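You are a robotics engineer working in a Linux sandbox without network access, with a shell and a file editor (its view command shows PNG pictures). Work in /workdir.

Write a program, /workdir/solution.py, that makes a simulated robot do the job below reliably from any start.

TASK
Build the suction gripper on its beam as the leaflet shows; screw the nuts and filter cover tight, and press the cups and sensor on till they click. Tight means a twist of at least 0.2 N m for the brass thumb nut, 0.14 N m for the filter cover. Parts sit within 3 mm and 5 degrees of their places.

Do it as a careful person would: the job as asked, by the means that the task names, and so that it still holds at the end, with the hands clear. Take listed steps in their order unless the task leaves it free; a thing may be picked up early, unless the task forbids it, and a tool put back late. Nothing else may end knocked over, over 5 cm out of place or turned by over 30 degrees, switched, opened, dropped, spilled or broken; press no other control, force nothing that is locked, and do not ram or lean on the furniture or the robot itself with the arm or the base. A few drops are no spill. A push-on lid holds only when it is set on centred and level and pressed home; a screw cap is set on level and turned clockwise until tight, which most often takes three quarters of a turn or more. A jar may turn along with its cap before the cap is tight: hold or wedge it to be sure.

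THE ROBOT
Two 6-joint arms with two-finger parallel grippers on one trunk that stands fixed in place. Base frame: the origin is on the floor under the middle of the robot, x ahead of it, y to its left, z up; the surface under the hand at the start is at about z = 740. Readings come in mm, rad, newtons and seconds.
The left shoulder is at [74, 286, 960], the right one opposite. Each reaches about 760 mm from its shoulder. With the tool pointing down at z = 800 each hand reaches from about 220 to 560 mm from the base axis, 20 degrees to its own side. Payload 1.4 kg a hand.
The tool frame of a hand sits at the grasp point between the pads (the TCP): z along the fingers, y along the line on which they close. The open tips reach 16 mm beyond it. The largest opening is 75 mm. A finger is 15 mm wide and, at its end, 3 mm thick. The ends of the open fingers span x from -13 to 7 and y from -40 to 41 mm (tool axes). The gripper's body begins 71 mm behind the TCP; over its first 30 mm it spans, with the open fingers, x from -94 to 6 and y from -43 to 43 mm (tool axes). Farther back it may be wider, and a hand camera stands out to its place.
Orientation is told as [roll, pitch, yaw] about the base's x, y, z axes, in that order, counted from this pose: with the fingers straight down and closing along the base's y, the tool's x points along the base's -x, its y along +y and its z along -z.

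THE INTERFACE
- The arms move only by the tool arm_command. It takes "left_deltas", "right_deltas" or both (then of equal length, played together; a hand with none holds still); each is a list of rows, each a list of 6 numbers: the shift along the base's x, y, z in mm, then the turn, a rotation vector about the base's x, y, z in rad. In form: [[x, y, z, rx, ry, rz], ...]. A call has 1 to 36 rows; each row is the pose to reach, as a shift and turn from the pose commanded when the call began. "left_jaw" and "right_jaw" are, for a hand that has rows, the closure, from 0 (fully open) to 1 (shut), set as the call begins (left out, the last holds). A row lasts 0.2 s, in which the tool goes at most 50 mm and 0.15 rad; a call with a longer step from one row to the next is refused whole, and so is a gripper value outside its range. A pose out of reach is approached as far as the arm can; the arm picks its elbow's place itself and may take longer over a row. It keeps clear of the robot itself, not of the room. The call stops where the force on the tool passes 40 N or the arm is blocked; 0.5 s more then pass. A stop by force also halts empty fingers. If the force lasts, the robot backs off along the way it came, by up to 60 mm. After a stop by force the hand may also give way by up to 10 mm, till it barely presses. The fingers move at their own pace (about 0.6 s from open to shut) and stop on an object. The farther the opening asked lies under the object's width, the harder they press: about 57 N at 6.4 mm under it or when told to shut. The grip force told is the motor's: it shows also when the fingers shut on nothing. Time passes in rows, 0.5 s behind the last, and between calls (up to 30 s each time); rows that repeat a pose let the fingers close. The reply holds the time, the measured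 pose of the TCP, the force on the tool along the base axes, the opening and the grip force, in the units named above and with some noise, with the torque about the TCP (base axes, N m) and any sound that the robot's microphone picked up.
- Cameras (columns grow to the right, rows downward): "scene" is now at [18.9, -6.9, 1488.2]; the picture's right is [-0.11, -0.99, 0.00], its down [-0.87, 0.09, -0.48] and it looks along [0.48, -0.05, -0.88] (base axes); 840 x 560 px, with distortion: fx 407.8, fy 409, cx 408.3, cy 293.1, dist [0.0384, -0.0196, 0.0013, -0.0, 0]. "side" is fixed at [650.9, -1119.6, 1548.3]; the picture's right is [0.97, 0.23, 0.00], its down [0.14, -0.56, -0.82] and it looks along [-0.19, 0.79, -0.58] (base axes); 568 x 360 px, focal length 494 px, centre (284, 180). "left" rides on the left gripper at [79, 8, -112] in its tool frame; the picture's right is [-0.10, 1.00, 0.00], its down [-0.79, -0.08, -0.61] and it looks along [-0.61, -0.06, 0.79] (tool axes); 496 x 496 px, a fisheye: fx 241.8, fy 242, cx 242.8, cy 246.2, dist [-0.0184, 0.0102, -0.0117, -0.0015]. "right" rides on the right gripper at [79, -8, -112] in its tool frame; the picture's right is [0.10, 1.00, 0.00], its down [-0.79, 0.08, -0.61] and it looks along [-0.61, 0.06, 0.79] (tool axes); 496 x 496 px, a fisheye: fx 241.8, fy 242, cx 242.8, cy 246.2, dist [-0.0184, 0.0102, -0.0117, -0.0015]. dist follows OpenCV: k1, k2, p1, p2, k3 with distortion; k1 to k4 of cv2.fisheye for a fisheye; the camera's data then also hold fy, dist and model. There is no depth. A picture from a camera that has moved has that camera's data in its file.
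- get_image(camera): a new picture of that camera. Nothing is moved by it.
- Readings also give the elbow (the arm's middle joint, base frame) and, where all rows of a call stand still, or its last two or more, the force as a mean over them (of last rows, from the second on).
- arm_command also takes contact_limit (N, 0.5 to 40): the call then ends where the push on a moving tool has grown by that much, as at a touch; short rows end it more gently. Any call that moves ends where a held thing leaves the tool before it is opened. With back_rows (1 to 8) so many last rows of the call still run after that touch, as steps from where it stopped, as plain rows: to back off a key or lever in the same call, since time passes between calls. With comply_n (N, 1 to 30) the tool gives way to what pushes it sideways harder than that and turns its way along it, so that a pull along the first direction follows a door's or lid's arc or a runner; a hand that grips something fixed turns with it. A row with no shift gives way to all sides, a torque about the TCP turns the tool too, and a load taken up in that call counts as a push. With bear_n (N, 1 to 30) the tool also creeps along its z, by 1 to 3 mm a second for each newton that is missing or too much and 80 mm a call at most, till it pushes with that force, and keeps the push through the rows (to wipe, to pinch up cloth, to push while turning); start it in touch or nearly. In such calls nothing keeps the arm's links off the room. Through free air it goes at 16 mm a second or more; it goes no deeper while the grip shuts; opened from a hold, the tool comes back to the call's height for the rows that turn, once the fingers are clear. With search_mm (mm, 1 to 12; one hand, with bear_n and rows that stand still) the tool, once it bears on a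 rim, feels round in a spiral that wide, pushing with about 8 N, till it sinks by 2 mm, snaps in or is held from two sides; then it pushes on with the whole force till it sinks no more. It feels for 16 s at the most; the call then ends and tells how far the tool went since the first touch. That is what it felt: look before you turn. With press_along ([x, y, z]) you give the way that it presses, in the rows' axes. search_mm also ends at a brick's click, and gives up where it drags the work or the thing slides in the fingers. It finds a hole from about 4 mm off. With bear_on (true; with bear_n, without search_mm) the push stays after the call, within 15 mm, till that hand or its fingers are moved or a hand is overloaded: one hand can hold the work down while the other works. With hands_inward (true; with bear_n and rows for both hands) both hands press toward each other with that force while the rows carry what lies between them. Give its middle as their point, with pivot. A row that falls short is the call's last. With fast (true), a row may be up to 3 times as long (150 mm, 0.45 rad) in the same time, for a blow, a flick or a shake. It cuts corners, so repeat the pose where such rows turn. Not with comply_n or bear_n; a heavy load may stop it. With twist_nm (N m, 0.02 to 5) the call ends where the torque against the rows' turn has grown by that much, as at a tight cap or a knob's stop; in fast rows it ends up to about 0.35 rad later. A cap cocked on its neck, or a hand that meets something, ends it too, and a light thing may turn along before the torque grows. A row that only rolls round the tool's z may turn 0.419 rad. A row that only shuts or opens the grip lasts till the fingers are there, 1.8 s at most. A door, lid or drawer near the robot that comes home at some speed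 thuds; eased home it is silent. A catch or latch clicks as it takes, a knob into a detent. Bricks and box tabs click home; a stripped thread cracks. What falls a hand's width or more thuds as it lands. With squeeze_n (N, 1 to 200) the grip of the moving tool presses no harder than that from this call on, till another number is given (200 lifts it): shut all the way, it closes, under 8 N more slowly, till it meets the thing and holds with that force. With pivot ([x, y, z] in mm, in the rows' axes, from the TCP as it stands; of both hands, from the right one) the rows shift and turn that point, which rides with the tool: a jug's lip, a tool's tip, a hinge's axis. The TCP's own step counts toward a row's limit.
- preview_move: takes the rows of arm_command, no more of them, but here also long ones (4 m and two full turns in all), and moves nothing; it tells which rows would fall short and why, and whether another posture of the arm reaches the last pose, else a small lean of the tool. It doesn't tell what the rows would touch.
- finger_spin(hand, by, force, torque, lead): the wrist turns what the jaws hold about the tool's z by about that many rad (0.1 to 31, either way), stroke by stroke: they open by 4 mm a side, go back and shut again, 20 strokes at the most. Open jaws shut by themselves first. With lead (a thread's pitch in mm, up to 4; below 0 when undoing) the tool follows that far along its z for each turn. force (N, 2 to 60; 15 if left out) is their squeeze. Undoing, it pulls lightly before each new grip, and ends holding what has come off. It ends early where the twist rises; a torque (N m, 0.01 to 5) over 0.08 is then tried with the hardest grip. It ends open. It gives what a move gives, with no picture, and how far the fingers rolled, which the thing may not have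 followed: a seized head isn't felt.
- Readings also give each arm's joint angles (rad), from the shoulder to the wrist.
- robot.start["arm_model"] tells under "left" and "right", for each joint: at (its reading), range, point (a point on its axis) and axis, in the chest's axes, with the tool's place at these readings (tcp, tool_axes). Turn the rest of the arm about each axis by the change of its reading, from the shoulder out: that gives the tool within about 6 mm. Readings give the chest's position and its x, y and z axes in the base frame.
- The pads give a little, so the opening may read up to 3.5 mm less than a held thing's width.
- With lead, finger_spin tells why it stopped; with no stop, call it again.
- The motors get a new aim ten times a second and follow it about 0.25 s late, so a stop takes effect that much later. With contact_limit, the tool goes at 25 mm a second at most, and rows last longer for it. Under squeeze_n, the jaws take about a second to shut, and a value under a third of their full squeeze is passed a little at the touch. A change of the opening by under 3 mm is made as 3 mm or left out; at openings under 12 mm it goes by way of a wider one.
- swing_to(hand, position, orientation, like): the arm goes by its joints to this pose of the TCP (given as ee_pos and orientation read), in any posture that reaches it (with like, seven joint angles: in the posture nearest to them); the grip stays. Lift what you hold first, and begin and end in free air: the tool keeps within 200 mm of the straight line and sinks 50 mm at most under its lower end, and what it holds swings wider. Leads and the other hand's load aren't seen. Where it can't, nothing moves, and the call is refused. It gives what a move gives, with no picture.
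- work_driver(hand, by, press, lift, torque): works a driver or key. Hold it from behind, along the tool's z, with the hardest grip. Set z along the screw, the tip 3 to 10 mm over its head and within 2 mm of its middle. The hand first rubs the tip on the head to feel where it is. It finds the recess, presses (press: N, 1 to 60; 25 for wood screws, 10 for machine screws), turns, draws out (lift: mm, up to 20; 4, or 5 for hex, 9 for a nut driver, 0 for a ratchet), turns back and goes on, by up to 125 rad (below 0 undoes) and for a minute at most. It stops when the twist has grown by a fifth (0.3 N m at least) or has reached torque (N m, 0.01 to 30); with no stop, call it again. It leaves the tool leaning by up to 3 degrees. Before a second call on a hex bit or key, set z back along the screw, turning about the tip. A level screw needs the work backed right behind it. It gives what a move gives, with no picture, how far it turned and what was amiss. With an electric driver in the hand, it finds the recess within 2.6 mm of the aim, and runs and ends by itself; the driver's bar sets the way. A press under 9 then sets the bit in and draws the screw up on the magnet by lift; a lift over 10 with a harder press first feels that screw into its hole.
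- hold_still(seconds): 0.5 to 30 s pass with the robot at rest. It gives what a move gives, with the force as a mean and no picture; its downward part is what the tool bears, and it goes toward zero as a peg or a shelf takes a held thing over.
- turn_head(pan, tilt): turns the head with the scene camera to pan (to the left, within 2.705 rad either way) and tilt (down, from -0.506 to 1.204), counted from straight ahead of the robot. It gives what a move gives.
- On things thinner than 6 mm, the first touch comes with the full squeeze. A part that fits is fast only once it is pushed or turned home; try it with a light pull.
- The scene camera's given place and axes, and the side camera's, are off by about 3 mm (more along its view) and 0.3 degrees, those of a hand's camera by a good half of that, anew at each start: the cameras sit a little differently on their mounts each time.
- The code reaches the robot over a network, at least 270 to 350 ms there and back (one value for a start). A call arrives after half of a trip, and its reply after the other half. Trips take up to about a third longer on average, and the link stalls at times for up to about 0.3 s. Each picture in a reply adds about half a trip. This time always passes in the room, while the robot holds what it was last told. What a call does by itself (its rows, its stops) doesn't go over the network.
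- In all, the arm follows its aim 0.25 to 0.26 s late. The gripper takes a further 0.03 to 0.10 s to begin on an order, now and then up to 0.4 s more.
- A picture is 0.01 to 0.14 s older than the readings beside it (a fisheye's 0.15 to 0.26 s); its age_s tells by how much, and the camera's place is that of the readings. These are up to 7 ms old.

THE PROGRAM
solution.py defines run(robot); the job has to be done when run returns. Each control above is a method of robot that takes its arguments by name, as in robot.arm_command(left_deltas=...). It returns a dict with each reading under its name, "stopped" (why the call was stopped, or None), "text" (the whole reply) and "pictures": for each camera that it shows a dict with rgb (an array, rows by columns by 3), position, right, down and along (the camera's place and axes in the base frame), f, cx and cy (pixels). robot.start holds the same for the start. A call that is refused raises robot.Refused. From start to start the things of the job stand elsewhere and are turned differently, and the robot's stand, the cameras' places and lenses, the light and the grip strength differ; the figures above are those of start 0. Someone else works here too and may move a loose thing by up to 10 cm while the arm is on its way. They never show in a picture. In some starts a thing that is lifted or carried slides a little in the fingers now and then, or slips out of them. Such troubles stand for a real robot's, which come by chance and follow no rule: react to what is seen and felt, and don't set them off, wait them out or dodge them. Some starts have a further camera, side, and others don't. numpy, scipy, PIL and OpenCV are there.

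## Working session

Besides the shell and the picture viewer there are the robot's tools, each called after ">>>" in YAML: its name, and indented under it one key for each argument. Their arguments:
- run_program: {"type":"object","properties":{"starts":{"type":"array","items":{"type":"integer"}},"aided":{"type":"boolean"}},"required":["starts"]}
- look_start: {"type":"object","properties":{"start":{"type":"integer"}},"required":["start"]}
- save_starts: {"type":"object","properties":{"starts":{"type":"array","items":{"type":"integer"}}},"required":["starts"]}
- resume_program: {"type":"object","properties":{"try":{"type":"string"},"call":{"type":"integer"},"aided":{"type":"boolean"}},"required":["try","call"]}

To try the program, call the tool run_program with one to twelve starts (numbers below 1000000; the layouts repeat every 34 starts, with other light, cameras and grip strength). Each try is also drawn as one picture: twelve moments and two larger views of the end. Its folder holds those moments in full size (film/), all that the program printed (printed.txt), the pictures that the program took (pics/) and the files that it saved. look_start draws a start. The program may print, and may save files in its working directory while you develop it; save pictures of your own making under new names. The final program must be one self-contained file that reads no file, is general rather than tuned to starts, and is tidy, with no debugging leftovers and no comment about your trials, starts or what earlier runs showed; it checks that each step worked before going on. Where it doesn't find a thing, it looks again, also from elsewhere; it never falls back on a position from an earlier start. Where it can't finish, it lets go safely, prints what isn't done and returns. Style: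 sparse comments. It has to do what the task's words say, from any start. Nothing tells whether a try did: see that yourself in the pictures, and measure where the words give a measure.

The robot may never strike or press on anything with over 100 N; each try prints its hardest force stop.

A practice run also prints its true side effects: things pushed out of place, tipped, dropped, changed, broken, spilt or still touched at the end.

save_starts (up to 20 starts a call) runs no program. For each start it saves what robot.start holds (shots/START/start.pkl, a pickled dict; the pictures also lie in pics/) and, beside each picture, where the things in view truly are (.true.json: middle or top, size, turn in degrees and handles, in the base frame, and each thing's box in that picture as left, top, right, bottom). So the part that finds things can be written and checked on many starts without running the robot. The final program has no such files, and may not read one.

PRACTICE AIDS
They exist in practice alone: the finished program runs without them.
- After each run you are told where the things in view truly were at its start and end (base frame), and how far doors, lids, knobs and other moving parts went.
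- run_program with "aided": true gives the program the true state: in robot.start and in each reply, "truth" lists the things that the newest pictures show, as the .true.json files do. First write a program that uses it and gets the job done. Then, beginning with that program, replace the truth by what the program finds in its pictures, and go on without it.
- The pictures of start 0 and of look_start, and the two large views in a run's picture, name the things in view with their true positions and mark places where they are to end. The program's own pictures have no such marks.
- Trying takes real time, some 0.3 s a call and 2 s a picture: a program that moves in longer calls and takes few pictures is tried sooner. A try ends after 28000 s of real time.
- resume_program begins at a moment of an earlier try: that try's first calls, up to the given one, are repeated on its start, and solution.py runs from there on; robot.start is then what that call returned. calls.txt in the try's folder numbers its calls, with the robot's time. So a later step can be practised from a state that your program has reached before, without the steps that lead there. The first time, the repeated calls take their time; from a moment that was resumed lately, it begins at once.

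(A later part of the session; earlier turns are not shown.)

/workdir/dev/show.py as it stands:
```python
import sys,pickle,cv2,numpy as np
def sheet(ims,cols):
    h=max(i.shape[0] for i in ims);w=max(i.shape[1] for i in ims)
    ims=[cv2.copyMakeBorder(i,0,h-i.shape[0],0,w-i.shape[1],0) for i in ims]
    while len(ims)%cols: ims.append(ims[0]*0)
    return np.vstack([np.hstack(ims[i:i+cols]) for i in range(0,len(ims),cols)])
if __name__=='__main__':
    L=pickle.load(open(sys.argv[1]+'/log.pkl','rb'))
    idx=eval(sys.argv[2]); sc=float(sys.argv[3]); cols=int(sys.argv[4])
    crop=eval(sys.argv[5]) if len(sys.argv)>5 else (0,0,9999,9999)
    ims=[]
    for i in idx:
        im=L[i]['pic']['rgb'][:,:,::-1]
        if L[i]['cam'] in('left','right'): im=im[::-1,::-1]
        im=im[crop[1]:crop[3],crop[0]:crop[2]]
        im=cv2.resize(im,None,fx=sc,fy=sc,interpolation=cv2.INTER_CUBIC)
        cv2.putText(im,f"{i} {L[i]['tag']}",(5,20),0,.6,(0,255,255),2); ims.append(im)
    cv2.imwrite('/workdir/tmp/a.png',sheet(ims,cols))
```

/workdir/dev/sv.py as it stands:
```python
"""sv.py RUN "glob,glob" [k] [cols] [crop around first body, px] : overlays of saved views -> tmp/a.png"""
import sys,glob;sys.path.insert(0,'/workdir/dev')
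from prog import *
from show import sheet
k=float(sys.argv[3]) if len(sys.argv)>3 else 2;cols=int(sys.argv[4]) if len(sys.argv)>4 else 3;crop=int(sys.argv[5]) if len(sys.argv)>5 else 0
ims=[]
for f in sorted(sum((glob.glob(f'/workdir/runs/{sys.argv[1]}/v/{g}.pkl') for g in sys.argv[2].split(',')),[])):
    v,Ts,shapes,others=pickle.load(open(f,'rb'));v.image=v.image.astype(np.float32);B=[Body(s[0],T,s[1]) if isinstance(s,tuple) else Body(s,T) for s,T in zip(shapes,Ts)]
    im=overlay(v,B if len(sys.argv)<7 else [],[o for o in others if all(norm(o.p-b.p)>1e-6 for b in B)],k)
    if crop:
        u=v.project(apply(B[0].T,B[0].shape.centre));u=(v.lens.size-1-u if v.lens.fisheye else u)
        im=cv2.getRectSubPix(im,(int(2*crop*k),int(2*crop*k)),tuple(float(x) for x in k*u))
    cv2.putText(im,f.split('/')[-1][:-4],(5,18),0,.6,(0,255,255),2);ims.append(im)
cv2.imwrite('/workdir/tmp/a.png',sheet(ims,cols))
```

```bash
cd /workdir; awk '$1>=927' runs/034_start0/log.txt | grep -E "closed|hover|twirl|ONPIN|=====|TROUBLE|   !|measure|pressed|slid|force (6|18|24)" | cut -c1-175 | head -90
```

```text
 927 2392.5 =====   0.1 cup       at [402. 170.] tilt 0 left h((0, 0, 13), None, 0) o39 pick(-22,20) -> SEAT [549. 119.] (-22,20)
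 934 2408.1    ! stopped=stopped in row 4 (left hand): the held thing left the tool; the commanded pose is now the measured one stopped in row 4 (left hand)=the held thing lef
 934 2408.1 closed 20.2 1.2 [([401.0, 166.0, 752.0], 1, 134.0, [740.0, 763.0])]
 937 2413.6   slid? 0.38 96 [ 0.5  -0.52  0.02 -0.02  0.09  0.  ]
 944 2423.8   slid? 0.43 96 [ 0.93 -0.74 -0.15 -0.21 -0.33  0.  ]
 949 2431.7 hover [0.6 0. ] [-1.82 -0.16  8.97] [ 1.24 -0.18] [([546.0, 117.0, 835.0], 1, 134.0, [823.0, 847.0])]
 950 2435.8 twirl cup [-5.6  -0.46 -2.41] [4.6  0.39 0.6 ] 20.2
 951 2435.8   slid? 0.34 86 [ 0.56 -0.62  1.14 -0.09 -0.49  0.  ]
 951 2435.8 ONPIN cup left [-4.48 -0.96 -1.2 ] [1.43 0.09] [([544.0, 117.0, 829.0], 27, 120.0, [812.0, 846.0])]
 955 2441.8   measure cup 0.3 116 [-0.19 -0.07 -2.02  0.12 -0.81  0.  ]
 964 2456.5   force 6 [-4.35 -0.15  9.55] [-2.04 -0.53  3.8 ]
 968 2462.3   force 18 [-6.35  0.48  3.06] [-3.93 -0.72 13.77]
 970 2465.2   force 24 [-7.3   0.61  1.63] [-1.72 -0.38 20.41]
 973 2469.5    ! stopped=stopped in row 3 (left hand): the arm was blocked (hand on something outside); the commanded pose is now the measured one stopped in row 3 (left hand)
 977 2475.7   measure cup 0.06 132 [-0.03 -0.05 -0.21  0.24 -0.17 -0.  ]
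 977 2475.7 pressed False None []
 983 2488.9 TROUBLE Trouble('the cup does not sit on its seat')
1049 2631.2 =====   0.1 cup       at [359.  80.] tilt 0 left h((0, 0, 13), None, 0) o39 pick(-38,20) -> SEAT [550. 119.] (-22,20)
1058 2648.3 closed 20.2 0.9 [([359.0, 76.0, 752.0], 1, 29.0, [740.0, 763.0])]
1061 2653.4   slid? 0.37 87 [ 0.24 -0.58  0.05 -1.38 -3.45 -0.  ]
1063 2656.2   slid? 0.37 94 [ 0.   -0.36  0.24 -0.89 -2.1  -0.  ]
1064 2658.4 hover [0.6 0. ] [0.98 0.31 9.4 ] [-0.1  -0.22] [([548.0, 114.0, 836.0], 1, 44.0, [824.0, 847.0])]
1065 2662.4 twirl cup [-5.91 -0.08  0.09] [6.86 0.68 0.5 ] 20.2
1066 2662.4   slid? 0.27 88 [ 0.96 -0.48  1.18  0.71  1.69  0.01]
1066 2662.4 ONPIN cup left [-5.27 -1.19  0.59] [ 1.2  -0.25] [([543.0, 117.0, 832.0], 18, 51.0, [817.0, 847.0])]
1070 2668.5   measure cup 0.05 110 [ 0.02  0.1   1.07 -0.17 -0.08  0.  ]
1076 2681.4 TROUBLE Trouble('the cup does not sit on its seat')
1142 2823.1 =====   0.2 cup       at [ 246. -139.] tilt 0 right h((0, 0, 13), None, 0) o39 pick(60,20) -> SEAT [550. -65.] (22,20)
1153 2846.5 closed 20.2 1.3 [([246.0, -141.0, 751.0], 0, -121.0, [740.0, 763.0])]
1156 2852.8   slid? 0.36 122 [-0.95  0.    1.22 -4.92 12.37  0.01]
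1163 2863.3   slid? 0.36 78 [-0.57 -0.53  0.08  1.34 -3.08  0.01]
1168 2871.2 hover [-0.2  0. ] [-0.28  0.05 12.04] [-0.8   0.18] [([545.0, -68.0, 839.0], 2, -158.0, [828.0, 851.0])]
1169 2875.3 twirl cup [-2.92  0.27  7.39] [6.5  0.01 2.  ] 20.7
1173 2880.4   slid? 0.38 78 [-0.64 -0.44  0.24  1.6  -3.89  0.  ]
1177 2886.9 hover [-2.2  0. ] [-1.73 -0.    9.69] [0.17 0.05] [([544.0, -72.0, 835.0], 2, -158.0, [824.0, 847.0])]
1178 2890.3    ! stopped=stopped in row 10 (right hand): the held thing left the tool; the commanded pose is now the measured one stopped in row 10 (right hand)=the held thing
1178 2890.3 twirl cup [-6.15 -0.75  4.35] [-0.11 -0.28  0.5 ] 20.6
1179 2890.3   slid? 0.3 85 [-0.82 -0.17 -0.34 -0.44  1.05 -0.  ]
1179 2890.3 ONPIN cup right [-6.88 -0.03  3.87] [0.84 0.16] [([541.0, -74.0, 832.0], 16, -157.0, [817.0, 846.0])]
1183 2896.5   measure cup 0.07 116 [ 0.13  0.03  4.28 -0.14  0.57  0.  ]
1189 2910.5 TROUBLE Trouble('the cup does not sit on its seat')
1255 3051.6 =====   0.5 cup       at [414.  28.] tilt 0 left h((0, 0, 13), None, 0) o39 pick(-7,20) -> SEAT [550. 119.] (-22,20)
1268 3078.5 closed 21.8 9.4 []
1269 3081.0    ! stopped=stopped in row 8 (left hand): the held thing left the tool; the commanded pose is now the measured one stopped in row 8 (left hand)=the held thing lef
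1269 3081.0 TROUBLE Trouble('the left arm was stopped: stopped in row 8 (left hand): the held thing left the tool; the commanded pose is now the measured one')
1272 3084.7   slid? 0.2 98 [-0.6   0.19 -0.42  0.23  2.16 -0.07]
1272 3084.7 TROUBLE Trouble('the cup is not in the fingers')
1338 3227.7 =====   0.5 cup       at [413.  29.] tilt 0 left h((0, 0, 13), None, 0) o39 pick(-7,20) -> SEAT [550. 119.] (-22,20)
1346 3243.6    ! stopped=stopped in row 6 (left hand): the held thing left the tool; the commanded pose is now the measured one stopped in row 6 (left hand)=the held thing lef
1346 3243.6 closed 20.2 53.1 []
1347 3246.1    ! stopped=stopped in row 7 (left hand): the force on the tool passed its limit at 48 N (the readings are from after the stop); the commanded pose is now the mea
1347 3246.1 TROUBLE Trouble('the left arm was stopped: stopped in row 7 (left hand): the force on the tool passed its limit at 48 N (the readings are from after the stop); the
1350 3249.8   slid? 0.37 88 [-1.35  0.14 -0.78 -0.27 -1.05  0.02]
1350 3249.8 ===== unload   3.1 cup       at [414.  27.] tilt 2 left h((0, 0, 13), None, 0) o37 pick(-3,20) -> [330.  142.5] (-30,20)
1351 3253.1    ! stopped=stopped in row 6 (left hand): the force on the tool passed its limit at 50 N (the readings are from after the stop); the commanded pose is now the mea
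1351 3253.1 TROUBLE Trouble('the left arm was stopped: stopped in row 6 (left hand): the force on the tool passed its limit at 50 N (the readings are from after the stop); the
1354 3256.8   slid? 0.48 86 [-1.85  0.21 -1.76 -0.3  -2.47  0.04]
1354 3256.8 ===== unload   3.1 cup       at [412.  27.] tilt 1 left h((0, 0, 13), None, 0) o37 pick(-2,20) -> [330.  142.5] (-30,20)
1355 3260.1    ! stopped=stopped in row 6 (left hand): the force on the tool passed its limit at 49 N (the readings are from after the stop); the commanded pose is now the mea
1355 3260.1 TROUBLE Trouble('the left arm was stopped: stopped in row 6 (left hand): the force on the tool passed its limit at 49 N (the readings are from after the stop); the
1358 3263.8   slid? 0.41 85 [-0.76 -0.09  0.06  0.08  0.1  -0.  ]
1358 3263.8 ===== unload   3.1 cup       at [411.  27.] tilt 1 left h((0, 0, 13), None, 0) o37 pick(-1,15) -> [330.  142.5] (-30,15)
1359 3267.0    ! stopped=stopped in row 6 (left hand): the force on the tool passed its limit at 49 N (the readings are from after the stop); the commanded pose is now the mea
1359 3267.0 TROUBLE Trouble('the left arm was stopped: stopped in row 6 (left hand): the force on the tool passed its limit at 49 N (the readings are from after the stop); the
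1362 3270.7   slid? 0.38 86 [-1.79 -0.31 -1.64 -0.14 -1.26  0.01]
1362 3270.7 ===== unload   3.1 cup       at [408.  27.] tilt 1 left h((0, 0, 13), None, 0) o37 pick(-1,15) -> [330.  142.5] (-30,15)
1363 3274.0    ! stopped=stopped in row 7 (left hand): the force on the tool passed its limit at 48 N (the readings are from after the stop); the commanded pose is now the mea
1363 3274.0 TROUBLE Trouble('the left arm was stopped: stopped in row 7 (left hand): the force on the tool passed its limit at 48 N (the readings are from after the stop); the
1366 3277.7   slid? 0.43 84 [-0.97 -0.03 -0.58  0.03 -1.05  0.01]
1366 3277.7 ===== unload   3.1 cup       at [407.  27.] tilt 1 left h((0, 0, 13), None, 0) o37 pick(-1,15) -> [330.  142.5] (-30,15)
1367 3281.1    ! stopped=stopped in row 7 (left hand): the force on the tool passed its limit at 49 N (the readings are from after the stop); the commanded pose is now the mea
1367 3281.1 TROUBLE Trouble('the left arm was stopped: stopped in row 7 (left hand): the force on the tool passed its limit at 49 N (the readings are from after the stop); the
1370 3284.8   slid? 0.52 88 [-2.16  0.23 -1.95 -0.26 -0.7   0.  ]
1370 3284.8 ===== unload   3.1 cup       at [405.  27.] tilt 1 left h((0, 0, 13), None, 0) o37 pick(-1,15) -> [330.  142.5] (-30,15)
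1371 3288.0    ! stopped=stopped in row 6 (left hand): the force on the tool passed its limit at 48 N (the readings are from after the stop); the commanded pose is now the mea
1371 3288.0 TROUBLE Trouble('the left arm was stopped: stopped in row 6 (left hand): the force on the tool passed its limit at 48 N (the readings are from after the stop); the
1374 3291.7 ===== unload   3.1 cup       at [404.  28.] tilt 1 left h((0, 0, 13), None, 0) o37 pick(-1,15) -> [330.  142.5] (-30,15)
1375 3295.0    ! stopped=stopped in row 7 (left hand): the force on the tool passed its limit at 48 N (the readings are from after the stop); the commanded pose is now the mea
1375 3295.0 TROUBLE Trouble('the left arm was stopped: stopped in row 7 (left hand): the force on the tool passed its limit at 48 N (the readings are from after the stop); the
1378 3298.7 ===== unload   3.1 cup       at [404.  28.] tilt 1 left h((0, 0, 13), None, 0) o37 pick(-1,15) -> [330.  142.5] (-30,15)
1379 3302.0    ! stopped=stopped in row 7 (left hand): the force on the tool passed its limit at 48 N (the readings are from after the stop); the commanded pose is now the mea
1379 3302.0 TROUBLE Trouble('the left arm was stopped: stopped in row 7 (left hand): the force on the tool passed its limit at 48 N (the readings are from after the stop); the
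1382 3305.7   slid? 0.58 77 [-0.77  0.16 -0.53  0.02 -0.66 -0.01]
1382 3305.7 ===== unload   3.1 cup       at [403.  28.] tilt 2 left h((0, 0, 13), None, 0) o37 pick(-1,15) -> [330.  142.5] (-30,15)
1383 3309.1    ! stopped=stopped in row 7 (left hand): the force on the tool passed its limit at 46 N (the readings are from after the stop); the commanded pose is now the mea
1383 3309.1 TROUBLE Trouble('the left arm was stopped: stopped in row 7 (left hand): the force on the tool passed its limit at 46 N (the readings are from after the stop); the
1386 3312.8   slid? 0.54 92 [-0.76  0.14 -0.49 -0.04 -0.62 -0.01]
1386 3312.8 ===== unload   3.1 cup       at [403.  28.] tilt 3 left h((0, 0, 13), None, 0) o37 pick(-1,15) -> [330.  142.5] (-30,15)
1387 3316.2    ! stopped=stopped in row 7 (left hand): the force on the tool passed its limit at 47 N (the readings are from after the stop); the commanded pose is now the mea
1387 3316.2 TROUBLE Trouble('the left arm was stopped: stopped in row 7 (left hand): the force on the tool passed its limit at 47 N (the readings are from after the stop); the
```

```bash
cd /workdir; for s in 0 7 8 10; do echo "-- $s"; grep -E "hover|twirl|ONPIN" runs/034_start$s/log.txt | awk -v s=$s 's!=0 || $1<628' | cut -c1-150; done
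```

```text
-- 0
  50  112.2 hover [0.6 0. ] [ 0.22  0.35 26.2 ] [0.1  0.15] [([493.0, 116.0, 824.0], 2, 90.0, [799.0, 849.0])]
  51  116.9 twirl cross arm [-0.71  1.21 15.32] [ 5.2  -2.11 -2.5 ] 21.2
  52  116.9 ONPIN cross arm left [-1.4   1.55 15.34] [ 0.7  -0.39] [([492.0, 117.0, 813.0], 1, 90.0, [789.0, 837.0])]
  79  168.8 hover [0.6 0. ] [ 0.92 -0.03 26.67] [-0.23 -0.24] [([492.0, -161.0, 826.0], 1, 91.0, [802.0, 851.0])]
  80  174.2 twirl cross arm [-0.9  -0.81 22.22] [-4.6  -1.69  2.5 ] 21.2
  90  188.8 hover [-1.4  0. ] [-0.92  0.06 26.28] [-0.14 -0.45] [([490.0, -161.0, 826.0], 1, 91.0, [802.0, 851.0])]
  91  193.5 twirl cross arm [-2.36 -0.36 22.76] [-2.6 -2.   1.8] 21.2
  99  205.4 hover [2.6 0. ] [ 2.83 -0.05 25.79] [-0.33  0.28] [([495.0, -160.0, 826.0], 1, 90.0, [802.0, 851.0])]
 100  210.0 twirl cross arm [-0.8  -0.93 15.38] [-3.1  -1.89  0.2 ] 21.2
 101  210.0 ONPIN cross arm right [ 0.32 -0.78 16.15] [0.58 0.36] [([492.0, -162.0, 816.0], 0, 90.0, [791.0, 840.0])]
 150  305.8 hover [0.6 0. ] [ 0.99  0.09 26.65] [-0.42  0.3 ] [([493.0, 22.0, 825.0], 1, -90.0, [800.0, 849.0])]
 151  310.4 twirl cross arm [-0.42  1.24 14.71] [ 5.19 -4.61 -1.3 ] 21.2
 152  310.4 ONPIN cross arm left [-1.54  1.84 13.78] [ 0.59 -0.43] [([492.0, 24.0, 811.0], 1, -90.0, [787.0, 834.0])]
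 180  361.6 hover [0.6 0. ] [ 1.17  0.23 25.98] [-0.06  0.04] [([494.0, -68.0, 823.0], 1, -90.0, [799.0, 848.0])]
 181  366.2 twirl cross arm [-1.01  0.75 14.  ] [ 4.79 -4.91 -1.7 ] 21.1
 182  366.2 ONPIN cross arm left [-1.18  0.57 13.42] [0.9  0.36] [([492.0, -68.0, 811.0], 0, -90.0, [787.0, 834.0])]
 209  412.9 hover [0.6 0. ] [ 2.02 -0.08 14.18] [-0.66  0.16] [([493.0, 23.0, 817.0], 1, 161.0, [810.0, 824.0])]
 210  417.5 twirl nut [ 0.19 -0.03  6.49] [ 7.43 -0.67 -0.4 ] 24.3
 211  417.5 ONPIN nut left [0.08 0.31 6.1 ] [ 0.04 -0.32] [([492.0, 24.0, 809.0], 0, 159.0, [802.0, 816.0])]
 315  772.6 hover [0.6 0. ] [ 0.8   0.2  14.37] [ 0.24 -0.13] [([493.0, -69.0, 819.0], 0, -22.0, [812.0, 826.0])]
 316  778.0 twirl nut [-0.07  0.53  6.49] [ 2.72  0.82 -0.6 ] 24.1
 317  778.0 ONPIN nut right [0.31 0.29 6.88] [ 0.09 -0.18] [([493.0, -70.0, 811.0], 0, -23.0, [804.0, 818.0])]
 420 1116.6 hover [0.6 0. ] [ 0.8   0.04 15.05] [-0.1   0.15] [([495.0, 115.0, 817.0], 0, -18.0, [810.0, 824.0])]
 421 1121.3 twirl nut [-2.04  1.92  7.08] [ 3.72 -0.08 -0.2 ] 23.6
 422 1121.3 ONPIN nut left [-1.95  1.4   7.11] [ 0.55 -0.54] [([493.0, 116.0, 809.0], 0, -22.0, [802.0, 816.0])]
 532 1485.8 hover [0.6 0. ] [ 2.01  0.03 13.91] [-0.66  0.5 ] [([494.0, -164.0, 815.0], 3, 147.0, [808.0, 823.0])]
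 533 1490.5 twirl nut [-0.95 -0.11  9.82] [ 8.06 -0.42  0.3 ] 24.5
 542 1503.5 hover [-1.4  0. ] [-2.2  -0.03 11.27] [ 0.16 -0.59] [([492.0, -161.0, 813.0], 1, 146.0, [805.0, 820.0])]
 543 1508.1 twirl nut [-2.83 -0.02  7.24] [ 8.56 -0.07 -0.2 ] 24.1
 544 1508.1 ONPIN nut left [-2.44 -0.02  7.99] [-0.38 -0.22] [([492.0, -161.0, 809.0], 1, 143.0, [802.0, 816.0])]
-- 7
 149  361.1 hover [0.6 0. ] [ 1.09 -0.03 27.1 ] [ 0.32 -0.05] [([541.0, -156.0, 828.0], 1, 91.0, [803.0, 852.0])]
 150  365.8 twirl cross arm [-0.57 -1.64 21.87] [-5.11 -1.78  2.7 ] 21.4
 158  377.3 hover [-1.4  0. ] [-0.78  0.12 25.73] [ 0.17 -0.54] [([539.0, -155.0, 827.0], 2, 91.0, [802.0, 851.0])]
 159  382.1 twirl cross arm [-2.32 -1.45 22.78] [-5.31 -2.68  2.5 ] 21.4
 169  396.9 hover [2.6 0. ] [ 2.91 -0.05 25.62] [-0.13  0.05] [([542.0, -155.0, 825.0], 1, 90.0, [800.0, 849.0])]
 170  401.5 twirl cross arm [ 2.84 -0.38 23.38] [-5.61 -2.68  2.1 ] 21.4
 174  406.8 hover [0.6 1.5] [ 0.75  1.8  25.57] [ 0.05 -0.44] [([540.0, -152.0, 826.0], 2, 91.0, [802.0, 851.0])]
 175  412.2 twirl cross arm [ 0.85  0.37 23.42] [-5.3  -1.48  2.7 ] 21.4
 184  425.5 hover [ 0.6 -1.5] [ 0.66 -1.67 25.62] [-0.03  0.57] [([541.0, -158.0, 827.0], 1, 90.0, [803.0, 852.0])]
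 185  430.1 twirl cross arm [-0.74 -1.05 22.33] [-5.3  -1.08  2.7 ] 21.4
 193  441.0 hover [-3.4  0. ] [-2.79  0.12 25.41] [-0.79 -0.57] [([537.0, -156.0, 826.0], 2, 90.0, [802.0, 851.0])]
 194  446.3 twirl cross arm [-4.58 -1.1  22.5 ] [-4.61 -1.99  3.3 ] 21.4
 202  458.2 hover [4.6 0. ] [ 4.77  0.09 25.45] [0.58 0.33] [([545.0, -156.0, 825.0], 0, 91.0, [802.0, 849.0])]
 203  462.9 twirl cross arm [ 1.46 -0.89 20.67] [-5.51 -2.58  1.1 ] 21.4
 204  462.9 ONPIN cross arm right [ 1.73 -0.96 21.06] [0.59 0.47] [([543.0, -157.0, 823.0], 1, 90.0, [799.0, 846.0])]
 304  669.3 hover [2.2 0. ] [ 2.4  -0.16 26.96] [0.21 0.35] [([545.0, -161.0, 827.0], 1, -90.0, [802.0, 851.0])]
 305  673.9 twirl cross arm [-1.23 -1.05 11.64] [-1.9  -0.59  0.3 ] 21.4
 306  673.9 ONPIN cross arm right [-0.33 -1.35 12.55] [0.58 0.34] [([542.0, -162.0, 811.0], 1, -90.0, [787.0, 834.0])]
 390  842.5 hover [0.6 0. ] [ 0.79 -0.19 25.17] [-0.07  0.23] [([541.0, 114.0, 824.0], 1, 90.0, [800.0, 848.0])]
 391  847.1 twirl cross arm [-0.63  0.47 22.37] [ 5.49 -2.52  1.6 ] 21.4
 395  852.2 hover [-1.4  0. ] [-1.3   0.23 25.9 ] [ 0.2  -0.47] [([540.0, 115.0, 826.0], 0, 89.0, [802.0, 850.0])]
 396  857.6 twirl cross arm [-2.83  0.77 22.91] [ 3.59 -2.01  0.5 ] 21.4
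 406  872.3 hover [2.6 0. ] [ 2.75  0.06 25.11] [0.33 0.48] [([544.0, 115.0, 826.0], 1, 90.0, [802.0, 850.0])]
 407  877.0 twirl cross arm [ 1.73  2.24 12.84] [ 6.59 -3.02 -1.9 ] 21.4
 408  877.0 ONPIN cross arm left [ 0.01  1.87 11.44] [ 1.02 -0.48] [([542.0, 116.0, 811.0], 1, 90.0, [787.0, 834.0])]
 654 1372.7 hover [1.4 0. ] [ 1.26  0.36 26.67] [ 0.45 -0.19] [([543.0, 24.0, 826.0], 0, 90.0, [802.0, 849.0])]
 655 1377.5 twirl cross arm [ 1.55  0.28 13.94] [ 6.89 -4.42 -0.3 ] 21.4
 656 1377.5 ONPIN cross arm left [ 0.49  0.58 12.38] [ 0.67 -0.09] [([542.0, 24.0, 811.0], 0, 90.0, [787.0, 834.0])]
-- 8
  58  128.5 hover [0.6 0. ] [-0.21  0.23 23.49] [ 0.65 -0.36] [([592.0, 165.0, 823.0], 1, -90.0, [799.0, 846.0])]
  59  133.1 twirl cross arm [ 0.38  1.38 13.19] [ 8.99 -2.23 -1.5 ] 21.0
  60  133.1 ONPIN cross arm left [ 0.13  1.23 12.47] [ 0.4  -0.64] [([592.0, 166.0, 811.0], 1, -90.0, [787.0, 834.0])]
  83  174.2 hover [0.6 0. ] [ 1.06 -0.11 25.76] [-0.07 -0.1 ] [([592.0, 72.0, 825.0], 1, 90.0, [801.0, 849.0])]
  84  179.4 twirl cross arm [ 0.51  0.32 13.85] [ 7.98 -4.23  0.4 ] 21.0
  85  179.4 ONPIN cross arm left [ 0.47  0.66 12.7 ] [ 0.51 -0.36] [([592.0, 74.0, 811.0], 0, 90.0, [787.0, 834.0])]
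 110  224.3 hover [0.6 0. ] [ 1.14  0.06 25.41] [-0.31  0.14] [([593.0, -20.0, 822.0], 1, -90.0, [797.0, 847.0])]
 111  228.9 twirl cross arm [-0.79  1.66 14.27] [ 8.08 -5.53 -1.3 ] 21.0
 112  228.9 ONPIN cross arm left [-1.03  1.39 13.4 ] [0.76 0.23] [([592.0, -18.0, 810.0], 0, -90.0, [787.0, 834.0])]
-- 10
  47  105.3 hover [0.6 0. ] [ 0.76  0.11 25.47] [0.25 0.36] [([444.0, -68.0, 823.0], 0, -90.0, [800.0, 847.0])]
  48  110.4 twirl cross arm [-2.07 -1.33 14.5 ] [-2.41 -3.09 -0.7 ] 21.2
  49  110.4 ONPIN cross arm right [-0.79 -0.58 15.45] [ 0.33 -0.32] [([442.0, -69.0, 813.0], 1, -90.0, [790.0, 837.0])]
 106  222.9 hover [0.6 0. ] [ 1.09  0.11 25.23] [-0.07  0.1 ] [([443.0, -162.0, 824.0], 0, -89.0, [800.0, 848.0])]
 107  227.5 twirl cross arm [-0.57  0.1  19.77] [-2.6  -1.79 -0.7 ] 21.2
 108  227.5 ONPIN cross arm right [-0.17 -0.56 19.93] [0.35 0.12] [([442.0, -162.0, 819.0], 0, -90.0, [795.0, 842.0])]
 135  277.7 hover [0.6 0. ] [ 0.98  0.06 25.88] [0.04 0.08] [([442.0, 114.0, 825.0], 1, 89.0, [801.0, 848.0])]
 136  282.3 twirl cross arm [-0.41  1.06 16.46] [ 3.69 -2.51 -2.9 ] 21.2
 137  282.3 ONPIN cross arm left [-0.16  1.19 16.17] [ 0.23 -0.19] [([442.0, 116.0, 814.0], 0, 90.0, [791.0, 838.0])]
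 159  323.3 hover [0.6 0. ] [ 1.31  0.26 27.04] [-0.17 -0.33] [([443.0, 22.0, 825.0], 1, 90.0, [801.0, 849.0])]
 160  328.0 twirl cross arm [-0.88  1.   14.88] [ 4.19 -4.51 -1.4 ] 21.2
 161  328.0 ONPIN cross arm left [-0.57  1.14 14.39] [ 0.69 -0.56] [([442.0, 24.0, 813.0], 0, 90.0, [789.0, 837.0])]
 190  377.8 hover [0.6 0. ] [ 0.87  0.31 14.56] [-0.12  0.15] [([444.0, -70.0, 817.0], 0, -45.0, [810.0, 824.0])]
 191  382.4 twirl nut [-0.48  0.28  9.19] [ 5.52 -0.14  0.1 ] 23.6
 192  382.4 ONPIN nut left [-1.74 -0.01  7.68] [0.39 0.1 ] [([442.0, -69.0, 809.0], 0, -46.0, [802.0, 816.0])]
 291  724.6 hover [0.6 0. ] [ 0.82 -0.   14.  ] [0.01 0.07] [([444.0, 21.0, 816.0], 0, -89.0, [809.0, 823.0])]
 292  729.8 twirl nut [ 0.93 -0.4  12.3 ] [ 0.17 -0.88  3.2 ] 24.6
 301  742.6 hover [-1.4  0. ] [-1.29 -0.24 14.16] [0.38 0.28] [([443.0, 22.0, 817.0], 0, -90.0, [810.0, 824.0])]
 302  747.2 twirl nut [-3.46  0.17  7.27] [ 2.19 -0.72  1.6 ] 24.4
 303  747.2 ONPIN nut left [-2.8   0.58  7.97] [0.29 0.24] [([443.0, 24.0, 809.0], 0, -97.0, [802.0, 816.0])]
 400 1074.8 hover [-0.2  0. ] [ 1.19  0.03 14.38] [-0.26 -0.02] [([444.0, 115.0, 818.0], 0, -161.0, [811.0, 825.0])]
 401 1079.5 twirl nut [-1.86  0.31  5.75] [ 3.94 -1.4  -1.4 ] 24.0
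 402 1079.5 ONPIN nut left [-1.15  1.    6.44] [ 0.32 -0.24] [([442.0, 117.0, 809.0], 0, -161.0, [802.0, 816.0])]
```

```bash
cd /workdir; awk '$1<=85' runs/034_start7/log.txt | cut -c1-165 | awk 'NR<=62'
```

```text
   0    0.0 beam 0.81 [537.57 -24.1  740.  ]
   0    0.0 seat left 0.88
   0    0.0 seat right 0.97
   3    6.8 look right 0.6 [-1.69 -6.09  5.79 -0.51 -0.96 -0.06]
   5   13.2 look right 0.77 [0.52 2.33 1.38 0.59 0.21 0.22]
   7   17.3 look right 0.0 [ 0.  0.  0. -0.  0.  0.]
   9   21.4 look right 0.0 [ 0.  0.  0.  0. -0.  0.]
  11   27.0 look right 0.53 [-3.83  0.6  -1.98  0.08 -0.05 -0.27]
  13   30.5 look right 0.59 [0.   4.47 1.05 0.15 0.27 0.05]
  15   34.5 look right 0.0 [ 0.  0.  0. -0. -0.  0.]
  17   38.1 look right 0.55 [-1.01 -0.83 -0.7   0.12  0.3  -0.07]
  19   42.1 look right 0.48 [-0.48 -0.06  0.11  0.01 -0.28  0.2 ]
  21   45.5 look right 0.0 [ 0.  0.  0. -0. -0. -0.]
  24   53.3 look left 0.82 [-2.97 -5.13  9.16  1.29  2.14  2.33]
  26   56.5 look left 0.75 [ 1.68  2.84 -0.71 -0.25 -0.18 -0.08]
  28   60.4 look left 0.83 [-1.44 -0.99 -1.54 -0.44 -0.25 -0.08]
  30   64.4 look left 0.78 [-1.23  0.92  0.45  0.21 -0.18  0.26]
  32   69.8 look left 0.79 [-0.73 -0.78 -0.53 -0.21  0.09 -0.08]
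  34   73.3 look left 0.82 [-0.27  0.4  -0.07  0.07 -0.09  0.12]
  36   77.1 look left 0.8 [-0.68 -1.24 -0.96 -0.22 -0.13 -0.12]
  36   77.1 leaflet 0.585365 [675.  10. 740.]
  36   77.1   blob ['cross arm'] [432.5 247.5] 0.89 0.67 ('cross arm', array([431. , 246. , 763.5]), 0)
  36   77.1   blob ['cross arm'] [335.  182.5] 0.89 0.62 ('cross arm', array([332.4, 186.1, 763.5]), 0)
  36   77.1   blob ['cross arm'] [405.   57.5] 0.89 0.67 ('cross arm', array([403.4,  56.1, 763.5]), 0)
  36   77.1   blob ['cross arm'] [317.5  22.5] 0.87 0.4 ('cross arm', array([317.1,  26.4, 763.5]), 0)
  36   77.1   blob ['nut', 'sensor'] [442.82 -82.22] 0.89 0.48 ('sensor', array([443.4, -78.1, 749. ]), 90)
  36   77.1   blob ['nut', 'sensor'] [343.58 352.12] 0.88 0.69 ('nut', array([343.2, 353.2, 747.1]), 0)
  36   77.1   blob ['nut', 'sensor'] [634.52 336.34] 0.88 0.56 ('nut', array([636.7, 337. , 747.1]), 0)
  36   77.1   blob ['nut', 'sensor'] [282.57 339.1 ] 0.88 0.58 ('nut', array([280. , 340.4, 747.1]), 0)
  36   77.1   blob ['nut', 'sensor'] [340.   302.32] 0.85 0.8 ('nut', array([339.9, 303. , 747.1]), 0)
  36   77.1   blob ['cup'] [454.7   86.74] 0.88 0.83 ('cup', array([453.3,  87.5, 751.5]), 0)
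  36   77.1   blob ['cup'] [451.93 -14.46] 0.83 0.43 ('cup', array([451.5, -15.3, 751.5]), 0)
  36   77.1   blob ['cup'] [ 497.27 -114.49] 0.8 0.39 ('cup', array([ 495.9, -112.8,  751.5]), 0)
  36   77.1   blob ['cup'] [ 295.88 -105.85] 0.79 0.32 ('cup', array([ 298.7, -109.7,  751.5]), 180)
  36   77.1   blob ['cup'] [618.58 -21.16] 0.76 0.3 ('cup', array([617.5, -18.1, 751.5]), 0)
  36   77.1   blob ['cup'] [ 606.17 -213.42] 0.75 0.22 ('cup', array([ 606.7, -206.1,  751.5]), 0)
  36   77.1   blob ['cup'] [ 367.57 -308.27] 0.7 0.32 ('cup', array([ 367.3, -301.2,  751.5]), 0)
  36   77.1   blob ['cup'] [ 411.51 -396.64] 0.66 0.52 ('cup', array([ 412.3, -396.8,  751.5]), 0)
  36   77.1   blob ['cover', 'filter'] [ 450.81 -269.9 ] 0.7 0.25 ('cover', array([ 446.7, -265. ,  757.7]), 0)
  36   77.1   blob ['cover', 'filter'] [ 841.8 -179.3] 0.68 0.29 ('filter', array([ 844. , -177.9,  751.1]), 0)
  36   77.1   blob ['cover', 'filter'] [ 371.15 -249.23] 0.66 0.05 ('filter', array([ 372.5, -250.1,  751. ]), 0)
  36   77.1   blob ['cover', 'filter'] [ 413.82 -492.61] 0.61 0.08 ('filter', array([ 413.6, -499.4,  747.1]), 90)
  36   77.1   blob ['cover', 'filter'] [ 401.79 -244.57] 0.57 0.17 ('filter', array([ 400. , -245.1,  757.5]), 89)
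  36   77.1   blob ['cover', 'filter'] [ 452.17 -493.67] 0.56 0.07 ('filter', array([ 451.1, -495.2,  751. ]), 0)
  36   77.1   blob ['cover', 'filter'] [ 449.57 -270.59] 0.81 0.25 ('cover', array([ 446.7, -265.1,  757.7]), 0)
  36   77.1   blob ['cover', 'filter'] [ 779.49 -216.76] 0.8 0.09 ('filter', array([ 779.6, -219.7,  751. ]), 0)
  36   77.1   blob ['cover', 'filter'] [ 734.91 -215.  ] 0.76 0.1 ('cover', array([ 733.9, -209.2,  757.7]), 0)
  36   77.1   blob ['cover', 'filter'] [ 415.92 -487.78] 0.69 0.08 ('filter', array([ 414.7, -488.8,  751.1]), 0)
  36   77.1   blob ['cover', 'filter'] [ 363.55 -245.17] 0.68 0.05 ('filter', array([ 361.9, -246.1,  751.1]), 0)
  36   77.1   blob ['cover', 'filter'] [ 697.45 -213.09] 0.66 0.15 ('filter', array([ 696.1, -209.6,  751.1]), 0)
  36   77.1 checkpoint cpu 25
  38  100.0 look left 0.81 [ 0.06  0.55  0.24  0.26 -0.01  0.04]
  40  103.1 look left 0.86 [ 0.34 -0.03  0.55 -0.13 -0.07 -0.01]
  42  106.9 look left 0.83 [-0.59 -0.24  0.27 -0.07  0.05 -0.19]
  44  110.9 look left 0.81 [-0.68  0.67  0.18  0.07  0.06  0.19]
  46  116.5 look left 0.75 [-0.67 -0.43 -0.53 -0.04  0.08 -0.07]
  48  120.4 look left 0.79 [ 0.56 -0.54  0.52 -0.09 -0.19  0.02]
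  50  124.3 look left 0.79 [ 0.05 -0.67 -0.21 -0.13 -0.16 -0.1 ]
  53  132.3 look right 0.62 [ 0.09  0.06  0.14  0.07 -0.35 -0.08]
  55  135.5 look right 0.86 [ 0.35 -0.49 -0.07 -0.03 -0.31  0.04]
  57  139.3 look right 0.71 [-0.95 -0.44 -0.55  0.08  0.32 -0.1 ]
  59  143.3 look right 0.74 [-1.02  2.47 -0.27  0.45 -0.28  0.23]
```

```bash
cd /workdir; python3 dev/sv.py 034_start7 "0003*,0005*,0007*,0011*,0013*,0055*" 1.3 3
```

```text
(no output)
```

View /workdir/tmp/a.png

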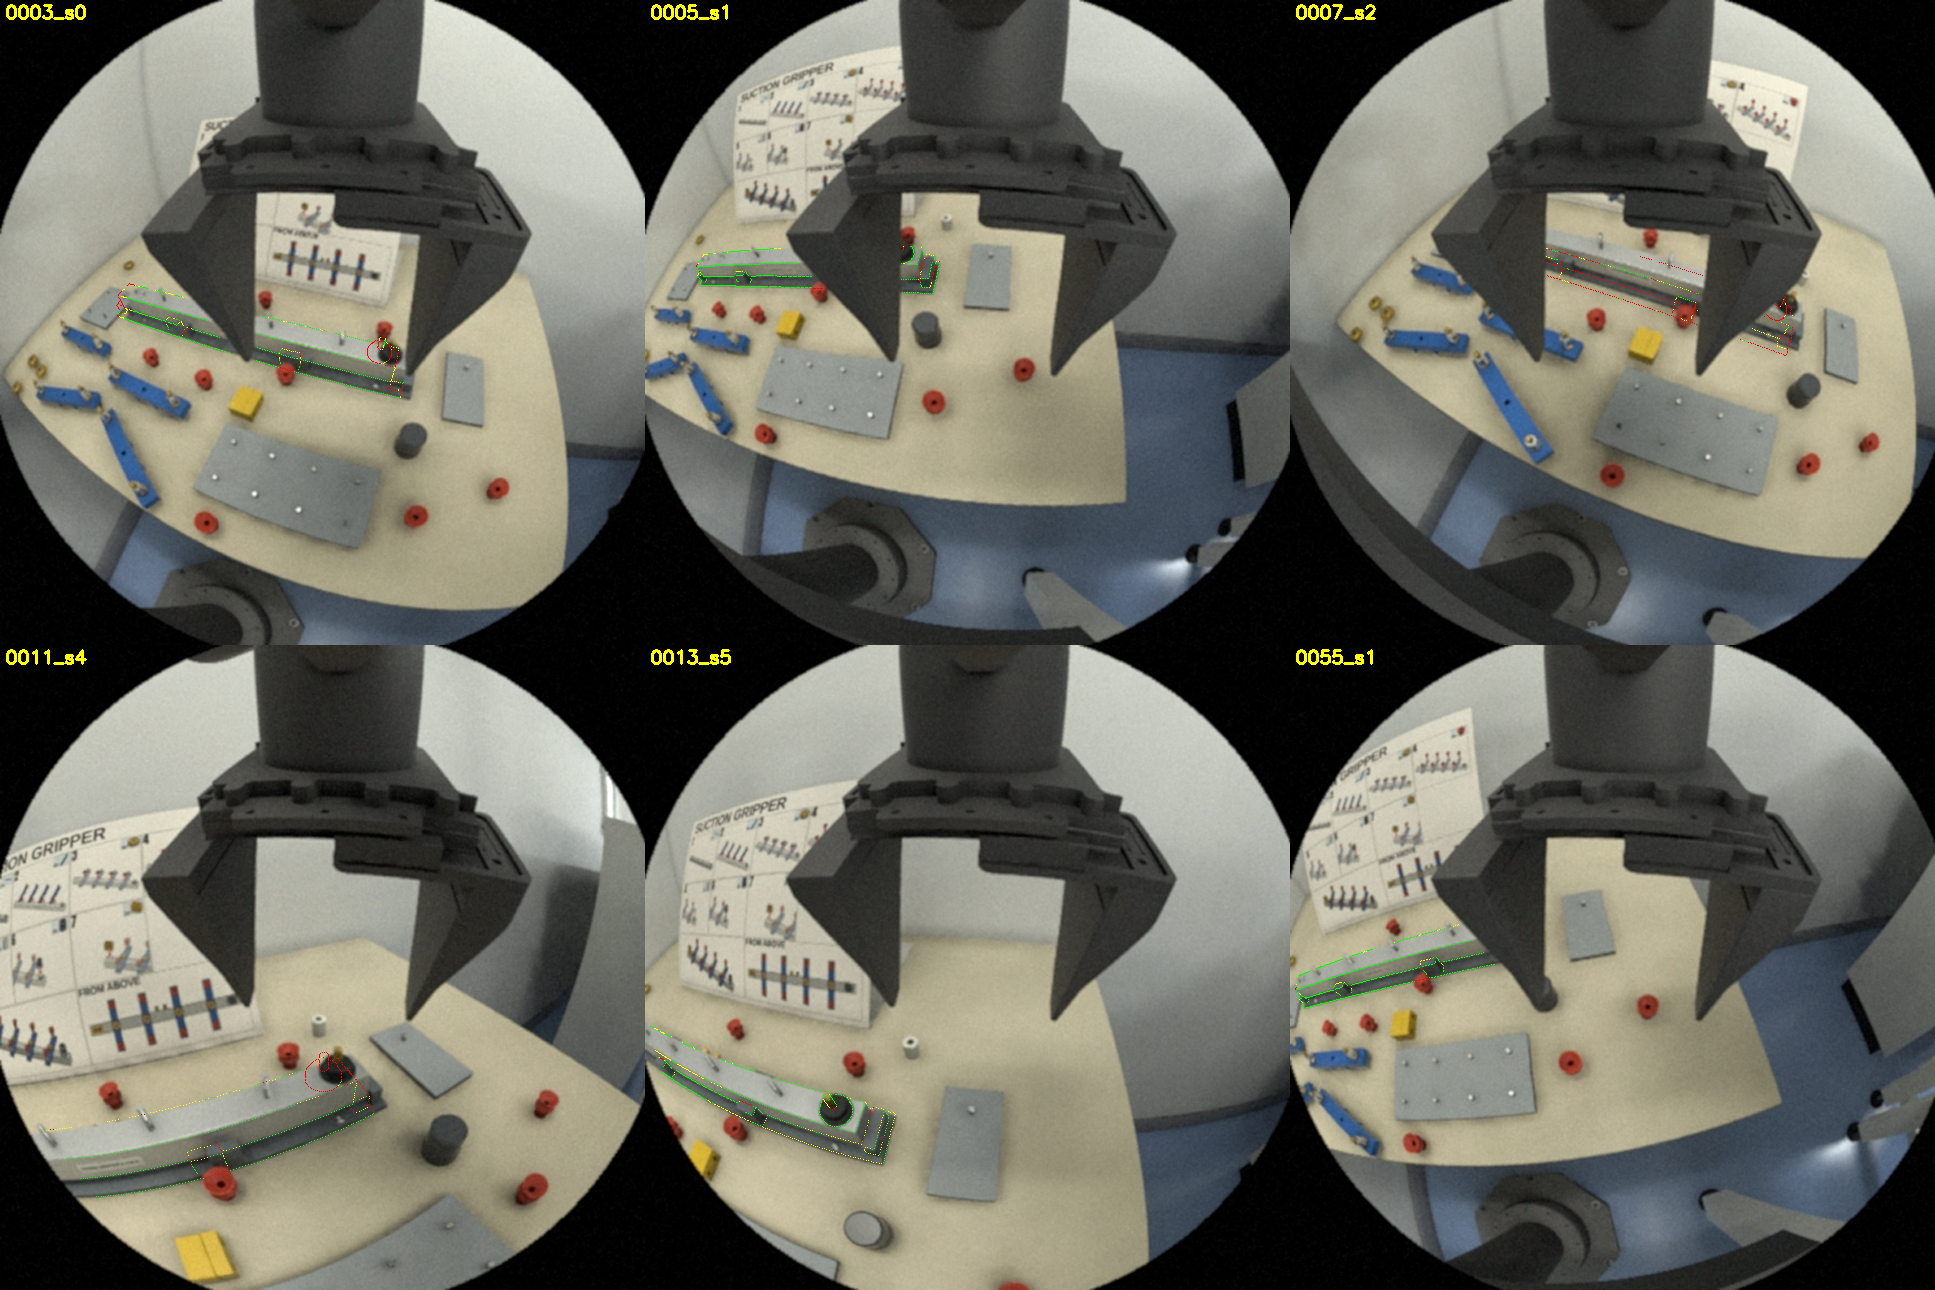

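```bash
cd /workdir; awk '$1>=196 && $1<=277' runs/034_start10/log.txt | grep -vE "look |absent" | cut -c1-130; grep -h "^.*screw" runs/034_start{0,10}/log.txt; grep -hE "tighten" runs/034_start{0,10}/log.txt | awk '{print $4,$5,$6,$7,$8}' | tr '\n' ';' | cut -c1-1800
```

```text
 196  388.1   measure nut 0.7 109 [-0.06 -0.03  4.48  0.22  0.46  0.  ]
 196  388.1 checkpoint cpu 19
 196  388.1 screw nut right [ 20.  90. -30.]
 200  400.1   measure nut 0.64 105 [-0.28  0.1   5.7  -0.24 -0.11 -0.  ]
 203  411.7 stroke -119.46 [-1.47  0.52 18.97] [0.3 0.6 0. ] -0.01 24.4 5.7
 205  424.1 stroke -118.8 [ 0.02 -0.64 19.61] [-1.5  0.  -0.4] 0.05 23.8 5.36
 208  426.7   measure nut 0.59 105 [-0.4  -0.25  5.6   1.19  0.   -0.  ]
 210  440.5 stroke -118.91 [-0.48 -1.68 19.92] [ 0.7  0.3 -0.7] 0.06 24.4 5.6
 212  453.8 stroke -119.08 [-0.95 -0.42 19.7 ] [0.3 1.3 0.5] 0.05 24.8 5.27
 215  456.4   measure nut 0.62 103 [-0.46 -0.41  5.22  1.87  0.14 -0.  ]
 217  468.6 stroke -118.96 [-0.15 -1.47 19.85] [-0.2  0.6  0.2] 0.05 23.8 5.22
 219  481.0 stroke -118.87 [-0.52 -0.52 19.81] [-2.4  0.3  0.3] 0.02 23.8 4.88
 222  483.7   measure nut 0.63 103 [-0.44 -0.42  4.51  2.25  0.42 -0.01]
 224  496.7 stroke -118.82 [-0.91 -1.12 18.56] [0.4 2.  0.8] 0.03 24.6 4.51
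 226  509.7 stroke -118.69 [-1.35 -0.79 17.66] [-1.  -1.  -0.1] 0.07 24.6 4.18
 228  521.9 stroke -118.91 [ 0.04 -1.62 18.  ] [-0.3  0.7 -0.3] 0.03 23.8 3.85
 230  534.6 stroke -118.79 [-0.11 -1.07 18.58] [-1.  -0.3 -0.1] 0.02 23.8 3.52
 233  537.2   measure nut 0.6 105 [-0.35 -0.23  3.14  2.27  1.61 -0.03]
 235  550.2 stroke -119.03 [ 0.07 -1.31 18.51] [0.  1.5 0.3] 0.06 24.6 3.14
 237  564.2 stroke -119.49 [ 0.18 -2.41 17.73] [1.7 1.9 0.1] 0.03 24.6 2.81
 239  577.0 stroke -119.08 [-0.25 -1.02 16.5 ] [-0.4 -0.2  0.8] 0.08 23.8 2.48
 241  589.6 stroke -118.88 [-0.02 -1.78 16.02] [ 0.2 -0.6  0.6] 0.03 24.4 2.15
 244  592.3   measure nut 0.59 105 [-0.4  -0.27  1.88  2.72  1.91 -0.03]
 246  605.5 stroke -119.01 [-0.65 -0.62 15.82] [ 0.  -0.1  0.3] 0.05 24.8 1.88
 248  619.1 stroke -119.3 [-0.68 -1.77 16.16] [-0.4  0.1 -0.3] 0.05 24.4 1.55
 250  632.4 stroke -118.97 [ 0.38 -2.07 16.06] [ 0.4  0.1 -1.3] 0.03 23.6 1.21
 252  645.2 stroke -118.81 [-0.68 -1.6  14.96] [-0.4 -0.5  0. ] 0.0 24.6 0.88
 255  648.0   measure nut 0.55 108 [-0.55 -0.42  0.38  3.48  1.66 -0.01]
 257  662.6 stroke -118.72 [ 0.18 -1.4  14.55] [-0.1  0.6  0.3] 0.09 24.2 0.38
 259  671.0    ! stopped=stopped in row 10 (right hand): the torque grew by the amount asked; the commanded pose is now the measur
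 259  671.0 stroke -17.95 [-1.48  0.45 13.02] [-2.3  0.2  0.6] -0.19 23.8 0.05
 262  673.6   measure nut 0.42 102 [-0.46 -0.39  1.23  3.25  1.64 -0.01]
 271  689.1   tighten [ 4.   -2.43] 0.37 [ 4.47 -0.67  0.15] 24.4
 272  690.7   tighten [ 8.   -5.83] 0.44 [ 4.1   1.82 -1.63] 24.4
 273  692.3   tighten [12.   -9.59] 0.52 [ 4.17  1.3  -0.37] 24.4
 277  697.3   measure nut 0.53 105 [-0.69 -0.16  0.79  1.63  0.95 -0.02]
 277  697.3 checkpoint cpu 21
 277  697.3 =====   0.1 nut       at [515. 190.] tilt 0 left h((0, 0, 13), None, 0) o42 pick(-15,20) -> SEAT [445.  25.] (-38,20)
 215  423.7 screw nut left [ 20.  30. -90.]
 321  784.0 screw nut right [ 15.  90. -30.]
 426 1127.2 screw nut left [ 20.   37.5 -82.5]
 548 1514.1 screw nut right [ 20.  75. -45.]
 196  388.1 screw nut right [ 20.  90. -30.]
 307  753.0 screw nut left [ 20.   22.5 -97.5]
 406 1085.2 screw nut left [ 20.   37.5 -82.5]
[ 4. -2.04] 0.35 [;[ 8. -5.13] 0.46 [;[12. -9.19] 0.42 [ 3.97;[ 16. -13.9] 0.33 [;[ 20. -17.06] 0.49 [;[ 24. -20.59] 0.57 [;[ 4. -3.05] 0.28 [;[ 8. -6.64] 0.33 [;[ 12. -10.37] 0.39 [;[ 16. -13.84] 0.44 [4.79;[ 20. -17.43] 0.53 [;[ 4. -2.18] 0.33 [;[ 8. -5.87] 0.45 [;[12. -9.76] 0.42 [ 3.69;[ 16. -13.59] 0.52 [;[ 20. -17.13] 0.5 [;[ 4. -2.91] 0.32 [;[ 8. -6.27] 0.39 [;[12. -9.96] 0.47 [ 5.46;[ 16. -13.56] 0.56 [-1.;[ 4. -2.43] 0.37 [;[ 8. -5.83] 0.44 [;[12. -9.59] 0.52 [ 4.17;[ 4. -2.09] 0.34 [;[ 8. -5.86] 0.46 [;[12. -9.56] 0.52 [ 1.15;[ 4. -1.21] 0.31 [;[ 8. -4.49] 0.45 [;[12. -8.12] 0.49 [ 2.59;[ 16. -11.85] 0.53 [;
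```

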